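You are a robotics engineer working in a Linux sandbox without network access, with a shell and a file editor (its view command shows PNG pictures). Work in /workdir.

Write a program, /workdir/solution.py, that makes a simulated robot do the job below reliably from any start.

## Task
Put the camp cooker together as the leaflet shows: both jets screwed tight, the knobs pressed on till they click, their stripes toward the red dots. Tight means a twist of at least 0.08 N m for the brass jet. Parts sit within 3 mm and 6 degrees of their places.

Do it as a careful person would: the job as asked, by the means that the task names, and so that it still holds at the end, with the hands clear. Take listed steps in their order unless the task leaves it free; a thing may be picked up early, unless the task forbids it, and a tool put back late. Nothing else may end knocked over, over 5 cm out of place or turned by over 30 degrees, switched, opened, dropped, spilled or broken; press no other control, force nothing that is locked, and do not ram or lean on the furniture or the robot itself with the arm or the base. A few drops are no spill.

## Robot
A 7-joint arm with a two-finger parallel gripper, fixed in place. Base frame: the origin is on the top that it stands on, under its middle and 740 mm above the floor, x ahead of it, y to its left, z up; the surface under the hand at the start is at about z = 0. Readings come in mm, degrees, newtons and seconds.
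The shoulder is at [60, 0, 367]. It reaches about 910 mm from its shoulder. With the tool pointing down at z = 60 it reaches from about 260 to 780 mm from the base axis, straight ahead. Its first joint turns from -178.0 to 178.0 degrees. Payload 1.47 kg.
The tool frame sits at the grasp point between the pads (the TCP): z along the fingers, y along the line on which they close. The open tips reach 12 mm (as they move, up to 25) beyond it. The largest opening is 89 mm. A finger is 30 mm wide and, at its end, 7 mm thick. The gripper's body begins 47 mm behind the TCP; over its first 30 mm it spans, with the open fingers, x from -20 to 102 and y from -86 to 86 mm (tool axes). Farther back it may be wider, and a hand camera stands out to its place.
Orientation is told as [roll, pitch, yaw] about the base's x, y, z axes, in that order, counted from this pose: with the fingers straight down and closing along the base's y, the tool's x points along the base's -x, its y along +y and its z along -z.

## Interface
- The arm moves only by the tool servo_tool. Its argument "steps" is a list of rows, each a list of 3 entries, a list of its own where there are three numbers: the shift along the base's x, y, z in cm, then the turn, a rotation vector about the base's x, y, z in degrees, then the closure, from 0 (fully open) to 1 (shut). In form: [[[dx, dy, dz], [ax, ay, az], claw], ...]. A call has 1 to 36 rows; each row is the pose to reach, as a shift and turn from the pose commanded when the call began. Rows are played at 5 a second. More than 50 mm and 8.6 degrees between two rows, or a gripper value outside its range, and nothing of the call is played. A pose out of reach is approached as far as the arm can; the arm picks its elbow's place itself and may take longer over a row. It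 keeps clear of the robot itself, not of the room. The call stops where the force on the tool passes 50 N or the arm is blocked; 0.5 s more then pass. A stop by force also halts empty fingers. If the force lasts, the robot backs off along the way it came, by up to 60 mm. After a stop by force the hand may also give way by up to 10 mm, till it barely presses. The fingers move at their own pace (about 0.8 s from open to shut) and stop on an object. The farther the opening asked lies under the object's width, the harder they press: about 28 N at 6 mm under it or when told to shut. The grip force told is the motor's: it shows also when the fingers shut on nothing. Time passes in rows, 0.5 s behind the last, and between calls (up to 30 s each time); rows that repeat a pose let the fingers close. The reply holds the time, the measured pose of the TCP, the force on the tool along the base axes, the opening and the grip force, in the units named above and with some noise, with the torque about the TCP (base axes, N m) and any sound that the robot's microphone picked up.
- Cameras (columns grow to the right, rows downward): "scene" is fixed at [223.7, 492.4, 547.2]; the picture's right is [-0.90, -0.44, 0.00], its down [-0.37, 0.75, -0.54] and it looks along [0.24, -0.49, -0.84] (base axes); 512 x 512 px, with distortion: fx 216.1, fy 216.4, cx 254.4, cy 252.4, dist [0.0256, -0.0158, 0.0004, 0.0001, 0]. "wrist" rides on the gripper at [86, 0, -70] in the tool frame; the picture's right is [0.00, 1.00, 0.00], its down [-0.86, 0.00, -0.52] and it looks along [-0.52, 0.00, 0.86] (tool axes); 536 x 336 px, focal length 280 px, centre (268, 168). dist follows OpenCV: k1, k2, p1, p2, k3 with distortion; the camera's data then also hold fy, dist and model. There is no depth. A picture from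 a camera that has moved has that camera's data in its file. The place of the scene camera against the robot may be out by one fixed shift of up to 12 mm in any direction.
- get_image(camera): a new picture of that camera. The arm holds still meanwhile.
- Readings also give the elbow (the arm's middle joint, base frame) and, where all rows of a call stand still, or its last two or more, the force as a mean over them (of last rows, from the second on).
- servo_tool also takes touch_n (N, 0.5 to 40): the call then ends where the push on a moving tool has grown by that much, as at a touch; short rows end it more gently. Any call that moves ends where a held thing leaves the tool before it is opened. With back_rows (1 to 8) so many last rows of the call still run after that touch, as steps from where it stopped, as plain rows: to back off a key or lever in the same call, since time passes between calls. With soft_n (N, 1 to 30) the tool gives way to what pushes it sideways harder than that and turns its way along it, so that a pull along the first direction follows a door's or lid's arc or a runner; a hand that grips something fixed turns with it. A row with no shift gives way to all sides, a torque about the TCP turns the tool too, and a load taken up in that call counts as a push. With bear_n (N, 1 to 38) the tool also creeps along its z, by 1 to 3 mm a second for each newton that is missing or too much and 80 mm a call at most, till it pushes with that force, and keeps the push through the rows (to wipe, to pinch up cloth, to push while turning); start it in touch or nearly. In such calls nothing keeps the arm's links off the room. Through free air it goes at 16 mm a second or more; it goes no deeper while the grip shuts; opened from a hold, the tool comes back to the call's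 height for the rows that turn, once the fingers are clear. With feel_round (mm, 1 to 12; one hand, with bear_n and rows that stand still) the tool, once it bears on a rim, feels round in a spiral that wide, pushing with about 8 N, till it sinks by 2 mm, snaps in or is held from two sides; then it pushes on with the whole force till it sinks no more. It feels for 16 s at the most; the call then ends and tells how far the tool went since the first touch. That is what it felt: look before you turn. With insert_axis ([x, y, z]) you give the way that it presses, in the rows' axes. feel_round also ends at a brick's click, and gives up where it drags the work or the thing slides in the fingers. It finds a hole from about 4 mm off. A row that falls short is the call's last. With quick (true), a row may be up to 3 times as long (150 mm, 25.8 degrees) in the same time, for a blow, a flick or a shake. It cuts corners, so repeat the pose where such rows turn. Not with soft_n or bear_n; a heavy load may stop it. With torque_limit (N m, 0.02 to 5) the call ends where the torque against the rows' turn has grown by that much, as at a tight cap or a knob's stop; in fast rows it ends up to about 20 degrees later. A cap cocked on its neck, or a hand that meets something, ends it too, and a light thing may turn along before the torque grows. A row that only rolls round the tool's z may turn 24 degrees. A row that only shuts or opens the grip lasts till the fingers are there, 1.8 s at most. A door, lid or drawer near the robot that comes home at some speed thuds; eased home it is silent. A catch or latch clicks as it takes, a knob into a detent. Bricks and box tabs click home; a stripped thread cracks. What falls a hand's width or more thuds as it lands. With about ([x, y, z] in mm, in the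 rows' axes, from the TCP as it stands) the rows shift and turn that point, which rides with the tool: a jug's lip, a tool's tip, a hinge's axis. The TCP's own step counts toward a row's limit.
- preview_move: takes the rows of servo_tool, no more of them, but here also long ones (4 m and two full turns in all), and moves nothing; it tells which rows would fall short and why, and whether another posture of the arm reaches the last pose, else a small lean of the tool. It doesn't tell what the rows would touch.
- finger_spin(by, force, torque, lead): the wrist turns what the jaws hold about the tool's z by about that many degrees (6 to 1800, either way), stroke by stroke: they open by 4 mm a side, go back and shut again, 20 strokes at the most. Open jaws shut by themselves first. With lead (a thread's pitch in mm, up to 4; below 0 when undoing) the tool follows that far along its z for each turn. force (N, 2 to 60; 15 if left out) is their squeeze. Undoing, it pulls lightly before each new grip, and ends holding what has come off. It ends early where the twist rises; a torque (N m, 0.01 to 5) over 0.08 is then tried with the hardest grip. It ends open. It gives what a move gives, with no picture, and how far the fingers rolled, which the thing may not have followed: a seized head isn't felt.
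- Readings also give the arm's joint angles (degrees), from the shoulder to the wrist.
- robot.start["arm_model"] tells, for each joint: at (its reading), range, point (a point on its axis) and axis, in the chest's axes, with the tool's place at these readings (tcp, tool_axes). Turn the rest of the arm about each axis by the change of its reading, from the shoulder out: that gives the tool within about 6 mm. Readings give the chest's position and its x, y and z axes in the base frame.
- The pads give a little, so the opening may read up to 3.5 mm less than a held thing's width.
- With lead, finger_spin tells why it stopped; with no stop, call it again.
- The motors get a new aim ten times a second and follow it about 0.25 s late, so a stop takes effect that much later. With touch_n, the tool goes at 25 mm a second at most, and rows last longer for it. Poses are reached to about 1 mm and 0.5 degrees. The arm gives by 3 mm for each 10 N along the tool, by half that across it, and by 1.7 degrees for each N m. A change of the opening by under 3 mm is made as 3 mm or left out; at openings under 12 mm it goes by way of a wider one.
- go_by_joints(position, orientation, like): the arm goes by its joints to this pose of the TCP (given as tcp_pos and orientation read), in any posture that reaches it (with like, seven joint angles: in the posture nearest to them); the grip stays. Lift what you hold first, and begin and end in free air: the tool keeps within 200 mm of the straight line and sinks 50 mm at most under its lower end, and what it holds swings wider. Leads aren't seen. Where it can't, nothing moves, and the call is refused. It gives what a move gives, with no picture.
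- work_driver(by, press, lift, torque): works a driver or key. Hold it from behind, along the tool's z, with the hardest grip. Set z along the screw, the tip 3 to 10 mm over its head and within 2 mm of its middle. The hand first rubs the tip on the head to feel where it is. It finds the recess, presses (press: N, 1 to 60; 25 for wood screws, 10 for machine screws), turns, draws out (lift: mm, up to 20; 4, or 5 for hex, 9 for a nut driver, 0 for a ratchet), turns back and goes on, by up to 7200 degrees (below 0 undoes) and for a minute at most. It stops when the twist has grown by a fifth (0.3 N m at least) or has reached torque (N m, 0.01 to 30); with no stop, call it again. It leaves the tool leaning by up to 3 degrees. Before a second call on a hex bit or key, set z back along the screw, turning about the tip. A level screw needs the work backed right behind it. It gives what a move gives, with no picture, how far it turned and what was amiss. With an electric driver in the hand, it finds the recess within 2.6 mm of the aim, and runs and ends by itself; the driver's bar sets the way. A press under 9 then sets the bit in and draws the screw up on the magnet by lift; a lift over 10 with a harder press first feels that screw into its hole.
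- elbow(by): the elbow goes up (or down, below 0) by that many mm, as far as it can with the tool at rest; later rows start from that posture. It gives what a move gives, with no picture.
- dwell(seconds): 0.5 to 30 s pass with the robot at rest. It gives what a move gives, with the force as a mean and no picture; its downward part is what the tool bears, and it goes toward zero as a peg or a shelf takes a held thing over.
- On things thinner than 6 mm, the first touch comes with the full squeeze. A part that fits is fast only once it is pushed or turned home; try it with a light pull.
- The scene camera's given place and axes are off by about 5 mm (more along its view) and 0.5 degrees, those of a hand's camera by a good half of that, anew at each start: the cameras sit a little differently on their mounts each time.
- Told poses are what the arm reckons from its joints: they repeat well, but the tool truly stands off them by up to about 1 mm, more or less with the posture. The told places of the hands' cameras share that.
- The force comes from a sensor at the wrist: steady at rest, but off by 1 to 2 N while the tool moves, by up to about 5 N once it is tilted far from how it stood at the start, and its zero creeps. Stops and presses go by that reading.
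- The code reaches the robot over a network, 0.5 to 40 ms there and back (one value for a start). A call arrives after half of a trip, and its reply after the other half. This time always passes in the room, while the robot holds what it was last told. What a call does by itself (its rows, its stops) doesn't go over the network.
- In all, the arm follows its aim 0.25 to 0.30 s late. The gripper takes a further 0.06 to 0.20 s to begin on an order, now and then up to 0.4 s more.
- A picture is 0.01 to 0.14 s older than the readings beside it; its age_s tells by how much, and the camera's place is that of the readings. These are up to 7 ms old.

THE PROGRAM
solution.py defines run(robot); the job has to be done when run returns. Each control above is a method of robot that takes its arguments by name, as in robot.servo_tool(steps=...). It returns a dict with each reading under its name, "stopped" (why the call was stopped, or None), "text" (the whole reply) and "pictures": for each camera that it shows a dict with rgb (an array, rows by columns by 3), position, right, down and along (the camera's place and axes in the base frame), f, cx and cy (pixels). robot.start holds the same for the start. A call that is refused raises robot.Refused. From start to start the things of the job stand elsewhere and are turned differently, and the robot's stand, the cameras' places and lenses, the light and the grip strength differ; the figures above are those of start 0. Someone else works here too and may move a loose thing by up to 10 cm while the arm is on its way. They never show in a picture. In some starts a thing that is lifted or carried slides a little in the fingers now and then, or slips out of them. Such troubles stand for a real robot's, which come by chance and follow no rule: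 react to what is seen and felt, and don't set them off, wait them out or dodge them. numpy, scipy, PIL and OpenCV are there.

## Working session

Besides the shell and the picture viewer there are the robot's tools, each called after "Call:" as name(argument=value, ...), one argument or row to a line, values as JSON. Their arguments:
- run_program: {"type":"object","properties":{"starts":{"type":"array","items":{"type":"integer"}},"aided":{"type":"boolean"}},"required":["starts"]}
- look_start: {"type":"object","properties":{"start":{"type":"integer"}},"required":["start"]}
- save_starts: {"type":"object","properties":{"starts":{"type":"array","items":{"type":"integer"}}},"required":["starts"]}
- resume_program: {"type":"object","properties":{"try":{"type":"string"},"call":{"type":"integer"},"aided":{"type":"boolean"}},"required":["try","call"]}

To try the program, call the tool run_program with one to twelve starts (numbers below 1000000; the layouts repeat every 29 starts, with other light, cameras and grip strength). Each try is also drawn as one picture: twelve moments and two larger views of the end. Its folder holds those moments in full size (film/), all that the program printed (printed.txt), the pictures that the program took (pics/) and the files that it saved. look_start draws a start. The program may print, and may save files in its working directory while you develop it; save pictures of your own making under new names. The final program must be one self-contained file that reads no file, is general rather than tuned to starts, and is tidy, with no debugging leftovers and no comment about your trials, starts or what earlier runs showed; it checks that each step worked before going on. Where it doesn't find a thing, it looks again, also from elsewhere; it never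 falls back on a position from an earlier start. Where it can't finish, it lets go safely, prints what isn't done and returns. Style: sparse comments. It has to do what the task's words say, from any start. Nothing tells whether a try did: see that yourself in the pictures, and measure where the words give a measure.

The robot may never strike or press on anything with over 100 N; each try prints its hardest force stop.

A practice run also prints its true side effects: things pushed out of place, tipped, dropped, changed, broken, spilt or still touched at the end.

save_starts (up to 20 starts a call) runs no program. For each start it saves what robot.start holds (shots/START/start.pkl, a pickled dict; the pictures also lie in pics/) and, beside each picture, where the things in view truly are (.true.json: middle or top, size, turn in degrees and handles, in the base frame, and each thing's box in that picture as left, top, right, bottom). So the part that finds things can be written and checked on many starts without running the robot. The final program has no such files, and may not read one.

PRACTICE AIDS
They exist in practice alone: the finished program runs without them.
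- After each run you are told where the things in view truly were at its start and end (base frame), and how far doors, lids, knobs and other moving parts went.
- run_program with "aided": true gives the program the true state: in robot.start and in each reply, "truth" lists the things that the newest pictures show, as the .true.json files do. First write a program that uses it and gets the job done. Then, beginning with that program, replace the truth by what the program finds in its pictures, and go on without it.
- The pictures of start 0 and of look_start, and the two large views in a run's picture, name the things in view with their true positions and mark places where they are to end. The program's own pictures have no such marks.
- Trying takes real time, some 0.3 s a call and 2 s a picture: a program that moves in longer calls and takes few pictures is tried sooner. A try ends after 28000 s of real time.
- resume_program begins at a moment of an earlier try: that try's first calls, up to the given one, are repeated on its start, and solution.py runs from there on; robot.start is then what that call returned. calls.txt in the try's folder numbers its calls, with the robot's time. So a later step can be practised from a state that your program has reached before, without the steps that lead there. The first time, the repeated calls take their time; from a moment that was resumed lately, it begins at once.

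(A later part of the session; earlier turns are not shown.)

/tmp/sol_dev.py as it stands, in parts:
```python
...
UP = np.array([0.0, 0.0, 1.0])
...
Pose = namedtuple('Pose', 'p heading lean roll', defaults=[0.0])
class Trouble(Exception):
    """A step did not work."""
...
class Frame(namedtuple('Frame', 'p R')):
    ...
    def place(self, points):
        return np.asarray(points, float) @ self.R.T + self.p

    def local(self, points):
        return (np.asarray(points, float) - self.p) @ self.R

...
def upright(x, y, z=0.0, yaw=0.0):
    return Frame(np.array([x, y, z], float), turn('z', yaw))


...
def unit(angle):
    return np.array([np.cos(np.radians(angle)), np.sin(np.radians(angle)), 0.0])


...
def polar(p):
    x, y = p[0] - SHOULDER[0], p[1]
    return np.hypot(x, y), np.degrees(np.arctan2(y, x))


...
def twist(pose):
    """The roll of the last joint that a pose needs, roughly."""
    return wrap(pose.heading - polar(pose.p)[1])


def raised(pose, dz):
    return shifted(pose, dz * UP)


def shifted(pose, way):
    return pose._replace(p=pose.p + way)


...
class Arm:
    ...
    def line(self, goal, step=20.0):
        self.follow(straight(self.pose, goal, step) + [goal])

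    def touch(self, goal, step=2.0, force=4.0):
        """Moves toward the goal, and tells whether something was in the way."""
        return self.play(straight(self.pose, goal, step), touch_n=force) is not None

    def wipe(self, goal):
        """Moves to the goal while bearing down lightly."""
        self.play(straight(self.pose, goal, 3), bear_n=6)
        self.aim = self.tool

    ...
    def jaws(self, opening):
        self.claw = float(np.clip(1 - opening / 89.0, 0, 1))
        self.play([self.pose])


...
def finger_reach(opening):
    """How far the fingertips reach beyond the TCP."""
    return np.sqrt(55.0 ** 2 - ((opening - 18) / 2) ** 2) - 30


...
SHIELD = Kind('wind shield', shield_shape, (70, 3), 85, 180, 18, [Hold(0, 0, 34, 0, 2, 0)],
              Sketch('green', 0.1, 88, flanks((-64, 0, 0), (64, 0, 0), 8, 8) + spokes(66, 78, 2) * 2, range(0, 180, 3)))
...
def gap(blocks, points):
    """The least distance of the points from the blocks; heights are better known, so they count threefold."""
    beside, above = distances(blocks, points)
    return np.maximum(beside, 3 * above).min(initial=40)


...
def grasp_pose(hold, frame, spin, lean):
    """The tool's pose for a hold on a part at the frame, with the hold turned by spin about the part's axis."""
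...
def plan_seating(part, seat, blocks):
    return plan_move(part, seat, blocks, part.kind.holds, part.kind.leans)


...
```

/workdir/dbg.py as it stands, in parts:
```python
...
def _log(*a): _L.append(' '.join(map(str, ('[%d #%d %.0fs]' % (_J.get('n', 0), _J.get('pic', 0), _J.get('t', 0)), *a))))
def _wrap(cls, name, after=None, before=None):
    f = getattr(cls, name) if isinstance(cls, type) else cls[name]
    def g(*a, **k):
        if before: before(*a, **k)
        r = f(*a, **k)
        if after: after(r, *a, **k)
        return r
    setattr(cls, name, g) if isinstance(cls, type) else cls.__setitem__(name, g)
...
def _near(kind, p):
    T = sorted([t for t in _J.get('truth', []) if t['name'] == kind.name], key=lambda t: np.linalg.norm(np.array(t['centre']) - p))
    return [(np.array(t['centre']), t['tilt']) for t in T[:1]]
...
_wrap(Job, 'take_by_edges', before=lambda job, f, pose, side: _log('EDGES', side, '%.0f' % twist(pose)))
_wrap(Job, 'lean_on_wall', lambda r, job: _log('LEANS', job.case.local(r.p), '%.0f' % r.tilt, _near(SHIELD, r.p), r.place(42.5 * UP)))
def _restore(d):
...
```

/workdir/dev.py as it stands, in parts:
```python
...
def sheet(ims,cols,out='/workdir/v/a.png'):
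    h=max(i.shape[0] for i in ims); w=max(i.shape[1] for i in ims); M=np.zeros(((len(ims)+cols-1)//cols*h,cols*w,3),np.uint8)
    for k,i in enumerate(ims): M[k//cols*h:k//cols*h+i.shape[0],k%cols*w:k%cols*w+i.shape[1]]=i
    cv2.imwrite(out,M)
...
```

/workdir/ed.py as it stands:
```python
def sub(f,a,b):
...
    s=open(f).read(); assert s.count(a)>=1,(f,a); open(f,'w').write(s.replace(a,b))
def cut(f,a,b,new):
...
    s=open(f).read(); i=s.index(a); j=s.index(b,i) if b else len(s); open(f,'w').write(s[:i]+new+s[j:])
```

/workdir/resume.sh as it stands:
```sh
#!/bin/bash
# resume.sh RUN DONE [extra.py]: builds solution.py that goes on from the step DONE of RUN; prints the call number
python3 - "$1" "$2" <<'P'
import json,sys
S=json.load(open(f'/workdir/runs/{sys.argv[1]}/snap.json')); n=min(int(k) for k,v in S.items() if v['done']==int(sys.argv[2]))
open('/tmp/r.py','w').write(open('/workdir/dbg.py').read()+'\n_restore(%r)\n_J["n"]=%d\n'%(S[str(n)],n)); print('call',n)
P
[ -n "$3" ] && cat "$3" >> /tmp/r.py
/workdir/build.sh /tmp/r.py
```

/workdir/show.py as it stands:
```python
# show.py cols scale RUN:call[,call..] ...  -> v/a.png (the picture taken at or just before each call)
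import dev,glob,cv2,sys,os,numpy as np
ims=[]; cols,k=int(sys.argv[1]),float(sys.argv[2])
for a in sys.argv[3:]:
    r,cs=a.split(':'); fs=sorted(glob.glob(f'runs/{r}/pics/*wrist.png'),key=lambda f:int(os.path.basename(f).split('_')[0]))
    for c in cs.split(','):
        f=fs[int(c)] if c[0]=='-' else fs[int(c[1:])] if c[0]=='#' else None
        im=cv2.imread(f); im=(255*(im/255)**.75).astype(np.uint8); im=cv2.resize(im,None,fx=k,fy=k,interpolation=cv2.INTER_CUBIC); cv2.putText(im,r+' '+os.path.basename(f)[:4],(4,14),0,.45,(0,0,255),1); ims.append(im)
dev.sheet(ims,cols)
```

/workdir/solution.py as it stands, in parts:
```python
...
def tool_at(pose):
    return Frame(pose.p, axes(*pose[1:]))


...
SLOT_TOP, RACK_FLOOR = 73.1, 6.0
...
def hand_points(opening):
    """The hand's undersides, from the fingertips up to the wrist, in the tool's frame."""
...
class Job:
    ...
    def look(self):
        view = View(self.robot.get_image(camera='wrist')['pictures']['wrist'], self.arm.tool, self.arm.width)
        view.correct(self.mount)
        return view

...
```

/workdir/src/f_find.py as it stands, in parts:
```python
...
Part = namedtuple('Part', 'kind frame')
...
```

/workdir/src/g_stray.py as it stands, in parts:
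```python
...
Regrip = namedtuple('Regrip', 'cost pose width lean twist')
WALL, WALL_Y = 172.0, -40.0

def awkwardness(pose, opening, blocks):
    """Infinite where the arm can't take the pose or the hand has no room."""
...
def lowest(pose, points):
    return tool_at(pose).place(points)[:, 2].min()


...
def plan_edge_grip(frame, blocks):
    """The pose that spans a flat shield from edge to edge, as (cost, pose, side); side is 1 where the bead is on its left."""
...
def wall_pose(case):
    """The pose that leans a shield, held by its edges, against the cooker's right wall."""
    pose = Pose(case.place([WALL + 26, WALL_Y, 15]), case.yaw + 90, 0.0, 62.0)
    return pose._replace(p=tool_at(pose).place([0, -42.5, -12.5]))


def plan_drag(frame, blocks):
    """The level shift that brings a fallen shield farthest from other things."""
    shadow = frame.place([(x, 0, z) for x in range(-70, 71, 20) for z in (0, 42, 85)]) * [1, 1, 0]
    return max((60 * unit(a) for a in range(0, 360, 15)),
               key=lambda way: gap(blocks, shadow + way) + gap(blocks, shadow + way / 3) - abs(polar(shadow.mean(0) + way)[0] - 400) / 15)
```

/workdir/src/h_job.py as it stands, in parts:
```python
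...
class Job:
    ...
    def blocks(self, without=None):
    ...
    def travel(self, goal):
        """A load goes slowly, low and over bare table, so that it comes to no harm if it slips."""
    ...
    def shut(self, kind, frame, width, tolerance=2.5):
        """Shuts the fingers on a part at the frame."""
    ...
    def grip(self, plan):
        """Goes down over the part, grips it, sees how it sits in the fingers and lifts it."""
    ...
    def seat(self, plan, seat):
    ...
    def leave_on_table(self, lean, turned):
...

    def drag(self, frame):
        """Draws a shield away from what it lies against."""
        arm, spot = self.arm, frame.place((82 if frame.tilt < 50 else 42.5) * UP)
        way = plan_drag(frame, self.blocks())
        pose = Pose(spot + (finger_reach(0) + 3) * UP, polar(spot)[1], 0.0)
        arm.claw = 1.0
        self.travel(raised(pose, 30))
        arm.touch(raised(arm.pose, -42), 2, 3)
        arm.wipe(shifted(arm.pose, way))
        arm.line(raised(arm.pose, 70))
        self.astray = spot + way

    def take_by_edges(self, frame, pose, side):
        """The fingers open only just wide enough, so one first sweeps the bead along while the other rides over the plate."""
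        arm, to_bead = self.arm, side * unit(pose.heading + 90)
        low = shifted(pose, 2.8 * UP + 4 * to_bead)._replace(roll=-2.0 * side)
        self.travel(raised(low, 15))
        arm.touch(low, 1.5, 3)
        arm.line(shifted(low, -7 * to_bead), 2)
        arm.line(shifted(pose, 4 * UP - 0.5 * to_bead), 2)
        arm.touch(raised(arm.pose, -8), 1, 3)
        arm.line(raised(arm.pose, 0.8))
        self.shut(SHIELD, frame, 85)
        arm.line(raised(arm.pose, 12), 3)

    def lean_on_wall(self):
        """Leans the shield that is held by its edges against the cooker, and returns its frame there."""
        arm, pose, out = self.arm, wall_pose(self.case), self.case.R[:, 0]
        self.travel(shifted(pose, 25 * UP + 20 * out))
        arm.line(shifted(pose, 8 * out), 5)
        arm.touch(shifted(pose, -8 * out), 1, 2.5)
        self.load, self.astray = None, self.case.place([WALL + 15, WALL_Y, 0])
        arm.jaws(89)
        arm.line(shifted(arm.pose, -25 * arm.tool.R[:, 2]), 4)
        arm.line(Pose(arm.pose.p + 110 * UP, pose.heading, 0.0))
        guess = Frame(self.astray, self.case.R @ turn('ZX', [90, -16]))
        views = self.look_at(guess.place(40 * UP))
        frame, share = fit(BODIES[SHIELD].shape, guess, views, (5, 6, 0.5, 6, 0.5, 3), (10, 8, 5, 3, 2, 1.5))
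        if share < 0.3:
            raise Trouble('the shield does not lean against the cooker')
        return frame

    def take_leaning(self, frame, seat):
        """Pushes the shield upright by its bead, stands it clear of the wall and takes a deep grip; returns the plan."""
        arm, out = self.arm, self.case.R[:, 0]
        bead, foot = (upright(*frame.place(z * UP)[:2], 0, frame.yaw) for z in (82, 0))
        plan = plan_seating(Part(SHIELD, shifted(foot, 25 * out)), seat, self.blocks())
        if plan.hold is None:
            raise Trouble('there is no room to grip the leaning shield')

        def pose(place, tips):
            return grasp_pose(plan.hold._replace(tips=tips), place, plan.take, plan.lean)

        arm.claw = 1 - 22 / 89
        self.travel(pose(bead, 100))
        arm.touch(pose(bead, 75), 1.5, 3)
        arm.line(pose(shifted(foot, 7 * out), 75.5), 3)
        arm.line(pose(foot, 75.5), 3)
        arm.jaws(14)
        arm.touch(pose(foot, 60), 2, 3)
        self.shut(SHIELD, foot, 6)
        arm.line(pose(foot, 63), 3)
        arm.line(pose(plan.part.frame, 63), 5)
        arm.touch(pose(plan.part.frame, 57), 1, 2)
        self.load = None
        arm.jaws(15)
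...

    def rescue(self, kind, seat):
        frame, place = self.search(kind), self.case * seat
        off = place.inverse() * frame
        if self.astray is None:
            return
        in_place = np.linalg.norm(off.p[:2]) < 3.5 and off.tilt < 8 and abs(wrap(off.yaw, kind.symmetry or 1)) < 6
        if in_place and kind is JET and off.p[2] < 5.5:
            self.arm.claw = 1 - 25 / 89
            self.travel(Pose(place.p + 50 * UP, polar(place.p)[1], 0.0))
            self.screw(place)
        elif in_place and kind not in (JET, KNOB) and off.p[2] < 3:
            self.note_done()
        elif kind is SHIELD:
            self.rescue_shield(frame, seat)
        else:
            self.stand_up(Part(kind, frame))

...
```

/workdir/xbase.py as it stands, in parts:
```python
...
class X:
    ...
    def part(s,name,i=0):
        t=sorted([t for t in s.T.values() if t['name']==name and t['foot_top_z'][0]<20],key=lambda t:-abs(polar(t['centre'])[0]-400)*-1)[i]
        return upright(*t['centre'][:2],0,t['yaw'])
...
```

View /workdir/v/a.png

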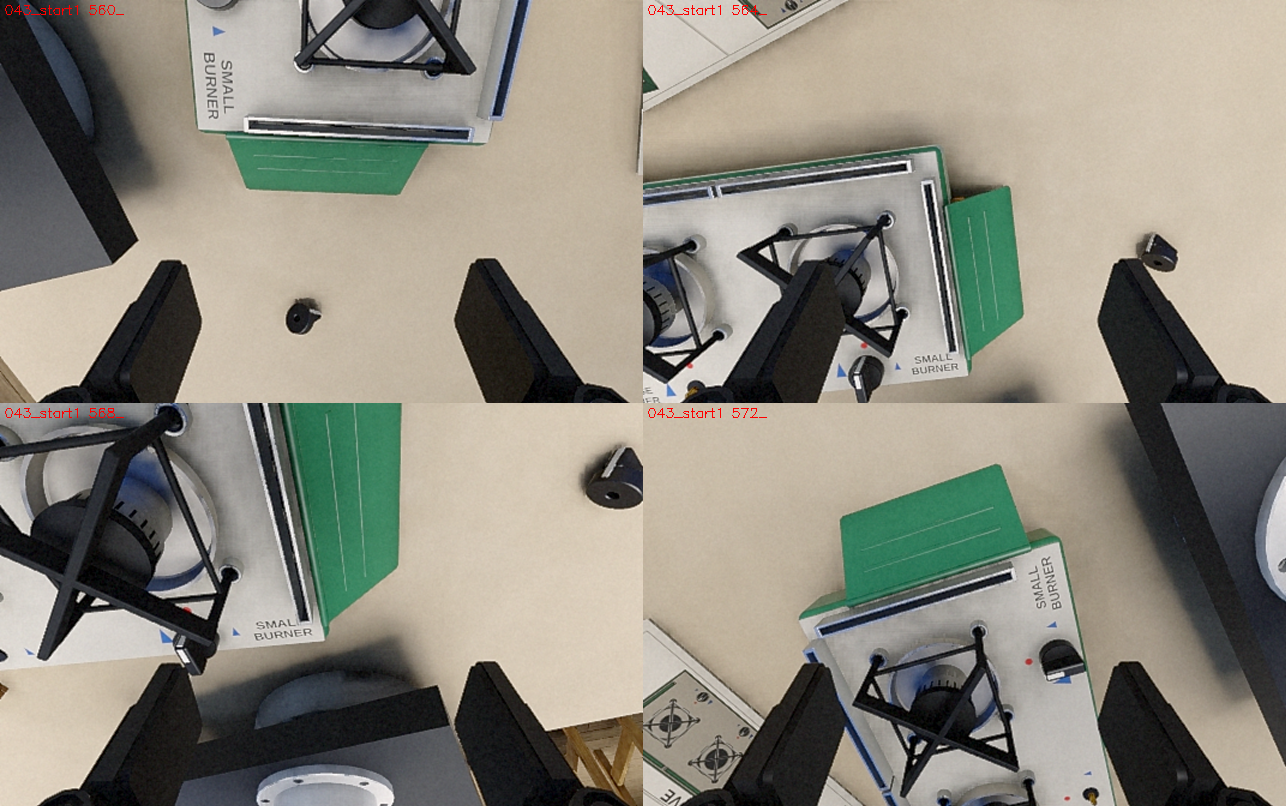

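```bash
cd /workdir
cat ed.py; sed -n 60,150p src/f_stray.py; cat src/f_find.py | sed -n 60,95p
```

```text
def sub(f,a,b):
    f='/workdir/'+f if f.startswith('src') or f.endswith('.py') else sorted(__import__('glob').glob(f'/workdir/src/{f}_*.py'))[0]
    s=open(f).read(); assert s.count(a)>=1,(f,a); open(f,'w').write(s.replace(a,b))
def cut(f,a,b,new):
    f='/workdir/'+f if f.startswith('src') or f.endswith('.py') else sorted(__import__('glob').glob(f'/workdir/src/{f}_*.py'))[0]
    s=open(f).read(); i=s.index(a); j=s.index(b,i) if b else len(s); open(f,'w').write(s[:i]+new+s[j:])
        if len(near):
            camera = view.camera.p - shifts[near].mean(0)
            rows = moved(BODIES[kind].outline(frame.local(camera)), frame)
            inner, outer = (view.sample(layers, view.project(shifts[near, None] + rows[:, :3] + d * rows[:, 3:6]))
                            for d in (-min(reach, 1 if kind is SUPPORT else 9), reach))
            seen, step = inner[..., 0] * outer[..., 0], inner - outer
            merit = np.clip(step[..., 1] / kind.sketch.contrast, -1, 1)
            if kind.sketch.tint == 'pale':
                merit = np.maximum(merit, np.minimum(np.abs(step[..., 2]) / 0.2, 1) * inner[..., 3] * 0.7)
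            total[near] += (merit * seen).mean(1)
            count[near] += seen.mean(1)
    return total / np.maximum(count, 1.5)


def layered(kind, view):
    tint = tints(np.log(view.rgb + 8))
    grey = (np.abs(tint['yellow'] - np.percentile(tint['yellow'], 15)) < 0.12) & (tint['dark'] < -4.2)
    return view, np.dstack([view.free, tint[kind.sketch.tint], tint['dark'], grey]).astype(np.float32)


def grid(reach, step, heights):
    span = np.arange(-(reach // step), reach // step + 1) * step
    return np.array([(x, y, z) for x in span for y in span for z in heights], float)


def likely_places(kind, views, places, count):
    """The places, well apart, at which the part is most likely to rest."""
    body, layers, found = BODIES[kind], [layered(kind, view) for view in views], []
    lies = [lie for tilt in body.tilts for lie in body.lies(tilt, 1400 / body.size + 2)]
    merit = np.max([contrast(kind, lie, layers, places, body.size / 14 + 2) for lie in lies], axis=0)
    for _ in range(count):
        found.append(places[merit.argmax()])
        merit[np.linalg.norm(places - found[-1], axis=1) < body.size / 2 + 8] = -1
    return found


def ground(case, points):
    return DECK * np.all(np.abs(case.local(points)[..., :2]) < [172, 105], axis=-1)


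def lie_of(kind, views, place, floor):
    """How a part that rests near the place lies, as (merit, frame)."""
    body, layers, results = BODIES[kind], [layered(kind, view) for view in views], []
    step = 1.2 + body.size / 50
    shifts = place + grid(4 * step, step, np.arange(max(floor - place[2], -20), 25 if place[2] else 9, 4))
    for tilt in body.tilts:
        lies = body.lies(tilt, min(1000 / body.size, 24))
        merit = np.array([contrast(kind, lie, layers, shifts, step + 0.5) for lie in lies])
        starts = []
        for i in np.argsort(-merit.max(1)):
            if len(starts) < 4 and all(np.abs(lies[i].R - other.R).max() > 0.7 for other in starts):
                starts.append(lies[i]._replace(p=lies[i].p + shifts[merit[i].argmax()]))
        for frame in starts:
            spread = (3, 3, 3, 10, 10, 15 * bool(kind.symmetry))
            frame, share = fit(body.shape, frame, views, spread, (5, 4, 3, 2, 2, 1.5), frame._replace(p=frame.place(body.middle)))
            marks = sum((np.abs(m[1]) < 0.9).sum() - 0.4 * m[3] for m in (match(v, body.marks, frame, 1.5) for v in views))
            sunk = max(floor - body.lowest(frame) - 2, 0)
            tint = contrast(kind, frame, layers, np.zeros((1, 3)), 2)[0]
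            results.append((share + tint + np.clip(marks / 150, -0.2, 0.2) - sunk / 12, frame))
    return max(results, key=lambda result: result[0])


def stray_places(kind, point, reach, case, known):
    """Where a part may have come to rest: on the table, the cooker or a tall part, but not where its like is known to be."""
    places = point * [1, 1, 0] + grid(reach, 3 + BODIES[kind].size / 16, [0])
    places[:, 2] = ground(case, places)
    places = places[((places[:, 0] > 137) | (np.abs(places[:, 1] - 42) > 170)) & (polar(places.T)[0] < 720) & (places[:, 0] > -100)]
    perches = []
    for other in known:
        apart = np.linalg.norm((places - other.frame.p)[:, :2], axis=1)
        if other.kind in (SUPPORT, SHIELD) and BODIES[kind].size > 40:
            perches += [[x, y, other.frame.p[2] + other.kind.height] for x, y, _ in places[apart < 60]]
        if any({kind, other.kind} <= alike for alike in ({kind}, {*RINGS}, {*CAPS, KNOB})):
            places = places[apart > max(min(other.kind.half), 12)]
    return np.vstack([places, *perches])


def find_stray(kind, views, point, reach, case, known, seat):
    """The likeliest frame, within reach of the point, of a part that is none of the known ones, as (merit, frame)."""
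    middle, places = BODIES[kind].middle, likely_places(kind, views, stray_places(kind, point, reach, case, known), 3)
    if np.linalg.norm((seat.p - point)[:2]) < 100:
        places.append(seat.p)
    found = [lie_of(kind, views, place, ground(case, place)) for place in places]
    found = [(merit, frame) for merit, frame in found
             if all(np.linalg.norm(frame.place(middle) - other.frame.place(middle)) > 13 for other in known if other.kind is kind)]
    return max(found, key=lambda f: f[0] - np.linalg.norm((f[1].p - point)[:2]) / 400 * (reach < 300), default=(0, None))
    spread = (5, 5, 0, 0, 0, 8 if kind.symmetry else 0)
    turns = range(0, 360, 20) if kind is KNOB else [0]
    fits = [fit(kind.shape, frame * upright(0, 0, 0, yaw), views, spread, reaches) for yaw in turns]
    return max(fits, key=lambda f: f[1] + (stripe_light(f[0], views) if kind is KNOB else 0))


def stripe_light(frame, views):
    """About 1 where the knob's white stripe shows, and 0 where it doesn't."""
    points = frame.place([[(x, 0, 25) for x in (4, 7.5, 11)], [(x, 0, 25) for x in (-4, -7.5, -11)]])
    lit, plain = np.mean([np.log(view.sample(view.rgb, view.project(points)).min(-1) + 20) for view in views], axis=0)
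    return float(np.clip(lit - plain.mean(), 0, 1.2).mean())


Part = namedtuple('Part', 'kind frame')


def find_parts(top, wanted, allowed):
    """Up to the wanted number of each kind, from the surest down."""
    candidates = []
    for kind in {kind.name: kind for kind in wanted}.values():
        for score, frame in top.peaks(kind.sketch, wanted.count(kind) + 4, allowed):
            views = best_views(top.views, frame.p + kind.height * UP)
            if not views:
                continue
            frame, share = measure(kind, raised(frame, RACK_FLOOR * (kind is SHIELD)), views)
            if score > 0.45 and share > 0.4:
                candidates.append((score * share, Part(kind, frame)))
    parts, wanted = [], list(wanted)
    for _, part in sorted(candidates, key=lambda c: -c[0]):
        apart = all(np.linalg.norm((part.frame.p - p.frame.p)[:2]) > max(min(part.kind.half), min(p.kind.half), 20) for p in parts)
        if apart and part.kind in wanted:
            wanted.remove(part.kind)
            parts.append(part)
    return parts
```

```bash
cd /workdir && ./py <<'E'
from ed import *
cut('h','    def drag(self, frame):','    def take_by_edges','''    def drag(self, frame):
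        """Draws a shield away from what it lies against."""
        arm, (pose, way) = self.arm, plan_drag(frame, self.blocks())
        arm.claw = 1.0
        self.travel(raised(pose, 25))
        if not arm.touch(raised(arm.pose, -33), 1.5, 3):
            raise Trouble('the fallen shield was not felt')
        arm.wipe(shifted(arm.pose, way))
        arm.line(raised(arm.pose, 70))
        self.astray = self.astray + way

''')
cut('h','    def lean_on_wall(self):','    def rescue(self, kind','''    def lean_on_wall(self):
        """Leans the shield that is held by its edges against the cooker."""
        arm, pose, out = self.arm, wall_pose(self.case), self.case.R[:, 0]
        self.travel(shifted(pose, 25 * UP + 20 * out))
        arm.line(shifted(pose, 8 * out), 5)
        arm.touch(shifted(pose, -8 * out), 1, 2.5)
        self.load, self.astray = None, self.case.place([WALL + 15, WALL_Y, 0])
        arm.jaws(89)
        arm.line(shifted(arm.pose, -25 * arm.tool.R[:, 2]), 4)
        arm.line(Pose(arm.pose.p + 110 * UP, pose.heading, 0.0))

    def steepen(self, foot):
        """Pushes the foot of the leaning shield toward the cooker's wall."""
        arm = self.arm
        start, end = (Pose(self.case.place([x + 15, foot[1], finger_reach(60) + 2]), self.case.yaw, 0.0) for x in (foot[0] + 12, FOOT))
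        arm.claw = 1 - 60 / 89
        self.travel(raised(start, 30))
        if arm.touch(start, 2, 3) or arm.touch(end, 2, 5):
            raise Trouble('the leaning shield is stuck')
        arm.line(shifted(end, 15 * self.case.R[:, 0]), 4)

    def take_leaning(self, frame, seat):
        """Pushes the shield upright by its bead, stands it clear of the wall and takes a deep grip; returns the plan."""
        arm, out = self.arm, self.case.R[:, 0]
        bead, foot = (upright(*frame.place(z * UP)[:2], 0, frame.yaw) for z in (82, 0))
        plan = plan_seating(Part(SHIELD, shifted(foot, 25 * out)), seat, self.blocks())
        if plan.hold is None:
            raise Trouble('there is no room to grip the leaning shield')

        def pose(place, tips):
            return grasp_pose(plan.hold._replace(tips=tips), place, plan.take, plan.lean)

        arm.claw = 1 - 22 / 89
        self.travel(pose(bead, 100))
        arm.touch(pose(bead, 75), 1.5, 3)
        arm.line(pose(shifted(foot, 7 * out), 75.5), 3)
        arm.line(pose(foot, 75.5), 3)
        arm.jaws(14)
        arm.touch(pose(foot, 67), 1.5, 3)
        self.shut(SHIELD, foot, 6)
        arm.line(pose(foot, 71), 3)
        arm.line(pose(plan.part.frame, 71), 5)
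        arm.touch(pose(plan.part.frame, 63), 1, 2)
        self.load = None
        arm.jaws(15)
        self.grip(plan)
        return plan

    def rescue_shield(self, frame, seat):
        """Does the next thing that a fallen shield needs to get clear, lean against the cooker, and be seated from there."""
        foot, top = self.case.local(frame.place([0 * UP, 82 * UP]))
        if frame.tilt < 60 and top[0] < WALL + 8 < foot[0] and np.abs(np.array([foot[1], top[1]]) - WALL_Y).max() < 25:
            return self.steepen(foot) if foot[0] > FOOT + 6 else self.seat(self.take_leaning(frame, self.case * seat), seat)
        cost, pose, side = plan_edge_grip(frame, self.blocks())
        if abs(frame.tilt - 89) > 6 or cost == np.inf:
            return self.drag(frame)
        self.take_by_edges(frame, pose, side)
        if side < 0:
            return self.leave_on_table(0.0, 100 * np.sign(twist(pose) or 1))
        self.lean_on_wall()

''')
sub('src/g_stray.py','WALL, WALL_Y = 172.0, -40.0','''# The cooker's right wall, the place along it for leaning a shield, and where the shield's foot should stand.
WALL, WALL_Y, FOOT = 172.0, -40.0, 191.0''')
cut('src/g_stray.py','def plan_drag(',None,'''def plan_drag(frame, blocks):
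    """The pose that presses on a fallen shield, and the level shift that brings the shield farthest from other things."""
    shadow = frame.place([(x, 0, z) for x in range(-70, 71, 20) for z in (0, 42, 85)]) * [1, 1, 0]
    way = max((60 * unit(a) for a in range(0, 360, 15)),
              key=lambda way: gap(blocks, shadow + way) + gap(blocks, shadow + way / 3) - abs(polar(shadow.mean(0) + way)[0] - 400) / 15)
    heights = (84,) if frame.tilt < 35 else (20, 42, 65)
    poses = [Pose(frame.place([x, 0, z]) + finger_reach(0) * UP, frame.yaw + turned, 0.0)
             for x in (0, -35, 35) for z in heights for turned in range(0, 360, 90)]
    cost, pose = min(((awkwardness(raised(pose, 5), 0, blocks) + pose.p[2] / 3, pose) for pose in poses), key=lambda option: option[0])
    if cost == np.inf:
        raise Trouble('there is no room to reach the fallen shield')
    return pose, way
''')
sub('dbg.py',"_wrap(Job, 'lean_on_wall', lambda r, job: _log('LEANS', job.case.local(r.p), '%.0f' % r.tilt, _near(SHIELD, r.p), r.place(42.5 * UP)))",
"_wrap(Job, 'lean_on_wall', lambda r, job: _log('LEANS'))\n_wrap(Job, 'steepen', before=lambda job, f: _log('LEANS steepen', f))\n_wrap(Job, 'take_leaning', before=lambda job, f, s: _log('LEANS take', job.case.local(f.p)))")
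E
cat /tmp/y.py 2>/dev/null | tail -3; (cat drill2.py; echo "_DROP.update({12:(0.5,0.6)}); _J['until']=13") > /tmp/y.py; ./resume.sh 042_start1 12 /tmp/y.py
```

```text
    _adv(job)
Job.advance = _capped
_DROP.update({12:(0.55,0.6)}); _J["until"]=13
call 442
```

Call:
resume_program(
  try="042_start1",
  call=442,
  aided=true,
)

```text
start 1: the program ran to its end; ended at 1252 s after 167 calls; force stops 0; side effects: none; picture: runs/044_start1/film.png
truly, at the start (base frame, mm): cooker case middle [351.0, 59.0, 39.0], turned -107.0 degrees; drip dish middle [312.0, 544.0, 7.0], turned 102.0 degrees; large burner ring middle [315.0, -477.0, 17.0], turned -54.0 degrees; large burner cap middle [165.0, -400.0, 8.0], turned -10.0 degrees; pan support middle [62.0, 320.0, 31.0], turned -16.0 degrees; drip dish middle [435.0, -272.0, 7.0], turned -112.0 degrees; small burner ring middle [247.0, -222.0, 17.0], turned 168.0 degrees; small burner cap middle [254.0, -380.0, 8.0], turned 148.0 degrees; pan support middle [450.0, -444.0, 31.0], turned 154.0 degrees; wind shield middle [244.0, 368.0, 49.0], turned -94.0 degrees; wind shield middle [286.0, 365.0, 49.0], turned -94.0 degrees; wind shield middle [328.0, 362.0, 49.0], turned -94.0 degrees; wind shield middle [370.0, 359.0, 49.0], turned -94.0 degrees; gas knob middle [23.0, -282.0, 13.0], turned -66.0 degrees; gas knob middle [540.0, -293.0, 13.0], turned 34.0 degrees; cooker leaflet middle [641.0, 11.0, 133.0], turned -89.0 degrees
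truly, at the end (base frame, mm): cooker case middle [350.0, 59.0, 39.0], turned -107.0 degrees; drip dish middle [387.0, 139.0, 62.0], turned 36.0 degrees; large burner ring middle [387.0, 139.0, 74.0], turned 36.0 degrees; large burner cap middle [387.0, 139.0, 93.0], turned 93.0 degrees; pan support middle [387.0, 139.0, 86.0], turned -107.0 degrees; drip dish middle [340.0, -14.0, 62.0], turned -79.0 degrees; small burner ring middle [340.0, -15.0, 74.0], turned -149.0 degrees; small burner cap middle [340.0, -14.0, 93.0], turned -159.0 degrees; pan support middle [341.0, -14.0, 86.0], turned 163.0 degrees; wind shield middle [255.0, -111.0, 30.0], turned -17.0 degrees; wind shield middle [285.0, 365.0, 49.0], turned -94.0 degrees; wind shield middle [330.0, 362.0, 49.0], turned -94.0 degrees; wind shield middle [370.0, 359.0, 49.0], turned -94.0 degrees; gas knob middle [222.0, -278.0, 11.0], turned 116.0 degrees; gas knob middle [251.0, 13.0, 70.0], turned -107.0 degrees; cooker leaflet middle [641.0, 11.0, 133.0], turned -89.0 degrees
[443 #0 898s] STOP FORCE  1, the hardest at 63 N servo_tool  [265.6, 205.7, 144.0] [18.0, -10.6, 28.0, 162.5, 
[459 #2 924s] TROUBLE drill drop wind shield 0.50 at [334.3 288.9 102.9]
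[473 #6 949s] SEEK wind shield 1.95 [311.3 311.7  92.8] tilt 89 [(array([311., 312.,  93.]), 89)]
[473 #6 949s] EDGES -1 -18
[502 #10 1014s] SEEK wind shield 2.09 [121.9 355.1   2.1] tilt 88 [(array([122., 355.,   2.]), 89)]
[502 #10 1014s] EDGES 1 80
[525 #10 1069s] LEANS
[540 #14 1092s] SEEK wind shield 2.02 [ 252.4 -112.3   28.8] tilt 46 [(array([ 253., -112.,   30.]), 46)]
[540 #14 1092s] LEANS steepen [230.1 -46.2  -0.7]
[543 #14 1109s] TROUBLE the leaning shield is stuck
[561 #18 1139s] SEEK wind shield 2.03 [ 253.5 -110.9   29.2] tilt 46 [(array([ 254., -111.,   30.]), 46)]
[561 #18 1139s] LEANS steepen [228.3 -46.1  -0.5]
[564 #18 1155s] TROUBLE the leaning shield is stuck
[582 #22 1185s] SEEK wind shield 1.42 [ 254.4 -108.6   28. ] tilt 44 [(array([ 254., -108.,   31.]), 44)]
[582 #22 1185s] LEANS steepen [224.7 -47.2  -2.6]
[585 #22 1201s] TROUBLE the leaning shield is stuck
[603 #26 1231s] SEEK wind shield 1.70 [ 253.2 -110.1   27.6] tilt 47 [(array([ 254., -111.,   30.]), 46)]
[603 #26 1231s] LEANS steepen [228.3 -45.8  -1.2]
END 1252.4 todo []
```

```bash
cd /workdir; grep -vE "find_again|grip \[" runs/044_start1/log.txt | cut -c1-200
```

```text
[442 #0 0s] WIND SHIELD [243.4 368.2] cost 9 lean 0  r411 b63 t22 r408 b32 t-48
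[443 #0 898s] STOP FORCE  1, the hardest at 63 N servo_tool  [265.6, 205.7, 144.0] [18.0, -10.6, 28.0, 162.5, 16.0, 30.4, 37.5] [-0.2, 0.1, 0.6]
[456 #2 919s]     width 1.9
[459 #2 924s] TROUBLE drill drop wind shield 0.50 at [334.3 288.9 102.9]
[473 #6 949s] SEEK wind shield 1.95 [311.3 311.7  92.8] tilt 89 [(array([311., 312.,  93.]), 89)]
[473 #6 949s] EDGES -1 -18
[478 #6 970s]     touch [ 0.2 -0.   4.2] [-0.3 -0.1  0.7] w 88.8
[482 #6 975s]   rest (array([122.5, 354.5,  15.8]), -100)
[485 #6 984s]     touch [-0.1  0.6  2.3] [-0.6 -0.8  1.4] w 84.8
[502 #10 1014s] SEEK wind shield 2.09 [121.9 355.1   2.1] tilt 88 [(array([122., 355.,   2.]), 89)]
[502 #10 1014s] EDGES 1 80
[508 #10 1036s]     touch [-0.1  0.6  4.4] [-0.3  0.   1.5] w 88.8
[522 #10 1064s]     touch [-1.4 -5.4  0.2] [-0.9 -1.2  0.6] w 84.8
[525 #10 1069s] LEANS
[540 #14 1092s] SEEK wind shield 2.02 [ 252.4 -112.3   28.8] tilt 46 [(array([ 253., -112.,   30.]), 46)]
[540 #14 1092s] LEANS steepen [230.1 -46.2  -0.7]
[543 #14 1109s]     touch [ -9.5 -30.7   1.2] [-0.2 -0.6  1.7] w 59.9
[543 #14 1109s] TROUBLE the leaning shield is stuck
[561 #18 1139s] SEEK wind shield 2.03 [ 253.5 -110.9   29.2] tilt 46 [(array([ 254., -111.,   30.]), 46)]
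[561 #18 1139s] LEANS steepen [228.3 -46.1  -0.5]
[564 #18 1155s]     touch [-10.2 -32.2   0.7] [-0.5 -0.2  1.4] w 59.9
[564 #18 1155s] TROUBLE the leaning shield is stuck
[582 #22 1185s] SEEK wind shield 1.42 [ 254.4 -108.6   28. ] tilt 44 [(array([ 254., -108.,   31.]), 44)]
[582 #22 1185s] LEANS steepen [224.7 -47.2  -2.6]
[585 #22 1201s]     touch [ -9.  -30.4   1. ] [-1.3 -1.2  3.8] w 59.9
[585 #22 1201s] TROUBLE the leaning shield is stuck
[603 #26 1231s] SEEK wind shield 1.70 [ 253.2 -110.1   27.6] tilt 47 [(array([ 254., -111.,   30.]), 46)]
[603 #26 1231s] LEANS steepen [228.3 -45.8  -1.2]
[606 #26 1247s]     touch [ -9.  -28.5   0.4] [-0.8 -1.3  2.6] w 59.9
[606 #26 1247s] TROUBLE the leaning shield is stuck
```

```bash
cd /workdir
./py <<'E'
from ed import *
cut('h','    def lean_on_wall(self):','    def take_leaning','''    def lean_on_wall(self):
        """Leans the shield that is held by its edges against the cooker, with its bead hooked over the slot's rim."""
        arm, pose, out = self.arm, wall_pose(self.case), self.case.R[:, 0]
        uphill = -6 * tool_at(pose).R[:, 1]
        self.travel(shifted(pose, 25 * UP + 20 * out))
        arm.line(shifted(pose, uphill + 8 * out), 5)
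        arm.touch(shifted(pose, uphill - 8 * out), 1, 2)
        arm.touch(shifted(arm.pose, out - uphill), 1, 3)
        self.load, self.astray = None, self.case.place([WALL + 15, WALL_Y, 0])
        arm.jaws(89)
        arm.line(shifted(arm.pose, 30 * out + 2 * UP), 3)
        arm.line(Pose(arm.pose.p + 110 * UP, pose.heading, 0.0))

''')
sub('h','''        if frame.tilt < 60 and top[0] < WALL + 8 < foot[0] and np.abs(np.array([foot[1], top[1]]) - WALL_Y).max() < 25:
            return self.steepen(foot) if foot[0] > FOOT + 6 else self.seat(self.take_leaning(frame, self.case * seat), seat)
''','''        if frame.tilt < 30 and top[0] < WALL < foot[0] - 16 and max(abs(foot[1] - WALL_Y), abs(top[1] - WALL_Y)) < 25:
            return self.seat(self.take_leaning(frame, self.case * seat), seat)
''')
sub('h','''        arm.touch(pose(bead, 75), 1.5, 3)
        arm.line(pose(shifted(foot, 7 * out), 75.5), 3)
        arm.line(pose(foot, 75.5), 3)
        arm.jaws(14)
        arm.touch(pose(foot, 67), 1.5, 3)
        self.shut(SHIELD, foot, 6)
        arm.line(pose(foot, 71), 3)
        arm.line(pose(plan.part.frame, 71), 5)
        arm.touch(pose(plan.part.frame, 63), 1, 2)
''','''        arm.touch(pose(bead, SLOT_TOP + 2), 1.5, 3)
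        arm.line(pose(shifted(foot, 7 * out), SLOT_TOP + 3), 3)
        arm.line(pose(foot, SLOT_TOP + 3), 3)
        arm.jaws(14)
        arm.touch(pose(foot, 63), 1.5, 3)
        self.shut(SHIELD, foot, 6)
        arm.line(pose(foot, 67), 3)
        arm.line(pose(plan.part.frame, 67), 5)
        arm.touch(pose(plan.part.frame, 59), 1, 2)
''')
sub('src/g_stray.py','''# The cooker's right wall, the place along it for leaning a shield, and where the shield's foot should stand.
WALL, WALL_Y, FOOT = 172.0, -40.0, 191.0''','''# The cooker's right wall, and the place along it for leaning a shield.
WALL, WALL_Y = 172.0, -40.0''')
sub('src/g_stray.py','[WALL + 26, WALL_Y, 15]), case.yaw + 90, 0.0, 62.0)','[WALL + 38, WALL_Y, 9.5]), case.yaw + 90, 0.0, 56.0)')
sub('dbg.py',"_wrap(Job, 'steepen', before=lambda job, f: _log('LEANS steepen', f))\n","")
import solution as S, importlib, os
E
cat > /tmp/peek.py <<'E'
def _peek(job, tag):
    job.look(); _log('   PEEK', tag, job.case.local(job.arm.tool.p), job.arm.width, [(job.case.local(c), t) for c, t in _near(SHIELD, job.arm.tool.p)])
def _peeking(name):
    f = getattr(Job, name)
    def g(job, *a):
        arm = job.arm
        for m in ('touch', 'jaws', 'line'):
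            setattr(arm, m, (lambda m: lambda *b: (getattr(Arm, m)(arm, *b), _peek(job, m))[0])(m))
        try: return f(job, *a)
        finally: del arm.touch, arm.jaws, arm.line
    setattr(Job, name, g)
E
(cat drill2.py /tmp/peek.py; echo "_DROP.update({12:(0.55,0.6)}); _J['until']=13; _peeking('lean_on_wall'); _peeking('take_leaning')") > /tmp/y.py; ./resume.sh 042_start1 12 /tmp/y.py; ./py <<'E'
import solution as S, numpy as np
p=S.wall_pose(S.upright(0,0,0,0)); print(p, S.tool_at(p).R.round(2), S.lowest(p,S.hand_points(89)))
E
```

```text
call 442
Pose(p=array([196.6, -40. ,  51.7]), heading=np.float64(90.0), lean=0.0, roll=56.0) [[ 0.   0.6 -0.8]
 [ 1.  -0.   0. ]
 [-0.  -0.8 -0.6]] 2.3132660355428385
```

Call:
resume_program(
  try="042_start1",
  call=442,
  aided=true,
)

```text
start 1: the program ran to its end; ended at 1159 s after 136 calls; force stops 0; side effects: none; picture: runs/045_start1/film.png
truly, at the start (base frame, mm): cooker case middle [351.0, 59.0, 39.0], turned -107.0 degrees; drip dish middle [312.0, 544.0, 7.0], turned 102.0 degrees; large burner ring middle [315.0, -477.0, 17.0], turned -54.0 degrees; large burner cap middle [165.0, -400.0, 8.0], turned -10.0 degrees; pan support middle [62.0, 320.0, 31.0], turned -16.0 degrees; drip dish middle [435.0, -272.0, 7.0], turned -112.0 degrees; small burner ring middle [247.0, -222.0, 17.0], turned 168.0 degrees; small burner cap middle [254.0, -380.0, 8.0], turned 148.0 degrees; pan support middle [450.0, -444.0, 31.0], turned 154.0 degrees; wind shield middle [244.0, 368.0, 49.0], turned -94.0 degrees; wind shield middle [286.0, 365.0, 49.0], turned -94.0 degrees; wind shield middle [328.0, 362.0, 49.0], turned -94.0 degrees; wind shield middle [370.0, 359.0, 49.0], turned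 -94.0 degrees; gas knob middle [23.0, -282.0, 13.0], turned -66.0 degrees; gas knob middle [540.0, -293.0, 13.0], turned 34.0 degrees; cooker leaflet middle [641.0, 11.0, 133.0], turned -89.0 degrees
truly, at the end (base frame, mm): cooker case middle [350.0, 59.0, 39.0], turned -107.0 degrees; drip dish middle [387.0, 139.0, 62.0], turned 36.0 degrees; large burner ring middle [387.0, 139.0, 74.0], turned 36.0 degrees; large burner cap middle [387.0, 139.0, 93.0], turned 93.0 degrees; pan support middle [387.0, 139.0, 86.0], turned -107.0 degrees; drip dish middle [340.0, -14.0, 62.0], turned -79.0 degrees; small burner ring middle [340.0, -15.0, 74.0], turned -149.0 degrees; small burner cap middle [340.0, -14.0, 93.0], turned -159.0 degrees; pan support middle [341.0, -14.0, 86.0], turned 163.0 degrees; wind shield middle [318.0, 331.0, 22.0], turned 125.0 degrees; wind shield middle [408.0, 219.0, 98.0], turned 163.0 degrees; wind shield middle [415.0, 308.0, 49.0], turned -146.0 degrees; wind shield middle [444.0, 277.0, 49.0], turned -146.0 degrees; gas knob middle [222.0, -278.0, 11.0], turned 116.0 degrees; gas knob middle [251.0, 13.0, 70.0], turned -107.0 degrees; shield rack middle [403.0, 327.0, 13.0], turned -146.0 degrees
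[443 #0 898s] STOP FORCE  1, the hardest at 63 N servo_tool  [263.7, 206.8, 144.0] [18.2, -10.8, 28.2, 162.6, 
[459 #2 922s] TROUBLE drill drop wind shield 0.55 at [347.4 277.  103.2]
[483 #10 983s] SEEK wind shield 0.89 [323.9 353.4  97.2] tilt 88 [(array([284., 368.,  49.]), 3)]
[522 #24 1066s] SEEK wind shield 1.50 [287.4 402.2  48.5] tilt 3 [(array([284., 368.,  49.]), 3)]
[524 #25 1079s] TROUBLE the shields are not where they were
[557 #35 1112s] SURVEY 2 of 4 [354.5  64.7   0.3] -106.7 [-1.2  0.8  2.  -0.3 -0.   0.2  0.  -0.1 -0.1] [544. 
END 1158.6 todo []
```

```bash
cd /workdir && grep -vE "find_again" runs/045_start1/log.txt | cut -c1-170 | head -70
```

```text
[442 #0 0s] WIND SHIELD [243.4 368.2] cost 9 lean 0  r411 b63 t22 r408 b32 t-48
[443 #0 898s] STOP FORCE  1, the hardest at 63 N servo_tool  [263.7, 206.8, 144.0] [18.2, -10.8, 28.2, 162.6, 16.3, 30.5, 38.0] [0.0, -0.1, 0.4]
[455 #2 916s]     grip [-0.2 -0.2 -0. ] [ 0.   0.  -0.3] 0.83
[456 #2 917s]     width 1.9
[459 #2 922s] TROUBLE drill drop wind shield 0.55 at [347.4 277.  103.2]
[483 #10 983s] SEEK wind shield 0.89 [323.9 353.4  97.2] tilt 88 [(array([284., 368.,  49.]), 3)]
[522 #24 1066s] SEEK wind shield 1.50 [287.4 402.2  48.5] tilt 3 [(array([284., 368.,  49.]), 3)]
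[522 #24 1066s] WIND SHIELD [328.9 361.4] cost 9 lean 0  r450 b53 t32 r408 b32 t-48
[524 #25 1079s] TROUBLE the shields are not where they were
[557 #35 1112s] SURVEY 2 of 4 [354.5  64.7   0.3] -106.7 [-1.2  0.8  2.  -0.3 -0.   0.2  0.  -0.1 -0.1] [544.  10.   0.]
[557 #35 1112s] WIND SHIELD [281.8 368.6] cost 0 lean 0  r430 b58 t25 r407 b32 t-48
[565 #37 1131s]     grip [ 0.3 -0.  -0. ] [-0.  -0.   0.1] 0.83
[566 #37 1132s]     width 1.9
[568 #38 1139s]     check_load [-0.   0.3  0.6] [ 0. -0. -0.] 0.78
[568 #38 1139s]     check_case [ 1.1 -0.3 -0. ] [-0.  0. -0.] 0.47
[570 #38 1146s]     touch [0.3 0.1 5.5] [-0.4 -0.3  1.3] w 1.9
[576 #39 1156s]     looks_seated [-1.  -0.1 -0. ] [-0.  -0.   0.1] 0.46
```

```bash
cd /workdir && python3 show.py 3 0.8 045_start1:#2,#3,#6,#8,#20,#22,#24,#35,#36
```

```text
(no output)
```

View /workdir/v/a.png

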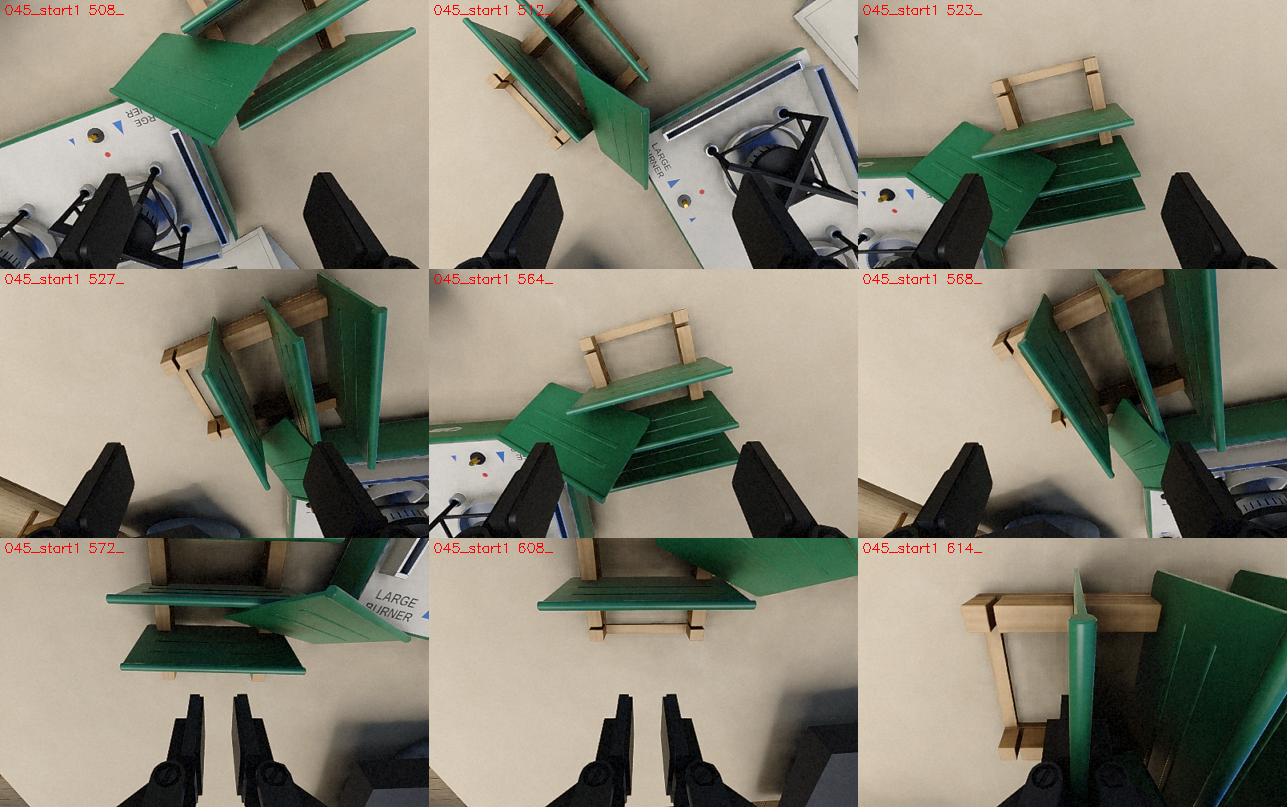

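```bash
cd /workdir && ./py <<'E'
import cv2,glob,dev
fs=sorted(glob.glob('runs/045_start1/film/*'))[-3:]; print(fs)
ims=[cv2.imread(f) for f in fs]; print(ims[0].shape)
fs=sorted(glob.glob('runs/045_start1/pics/*wrist.png'))[-2:]
ims=[cv2.resize(i,(536,400)) for i in ims+[cv2.imread(f) for f in fs]]
dev.sheet(ims,3)
E
tail -14 runs/045_start1/calls.txt
```

```text
['runs/045_start1/film/09_1108s.png', 'runs/045_start1/film/10_1159s.png', 'runs/045_start1/film/11_1159s.png']
(400, 640, 3)
565 1130.8 s get_image
566 1132.3 s servo_tool
567 1138.8 s servo_tool
568 1138.8 s get_image
569 1139.8 s servo_tool
570 1146.2 s servo_tool
571 1147.6 s servo_tool
572 1149.3 s servo_tool
573 1154.1 s servo_tool
574 1155.2 s go_by_joints
575 1156.0 s servo_tool
576 1156.0 s get_image
577 1156.9 s servo_tool
578 1158.6 s servo_tool
```

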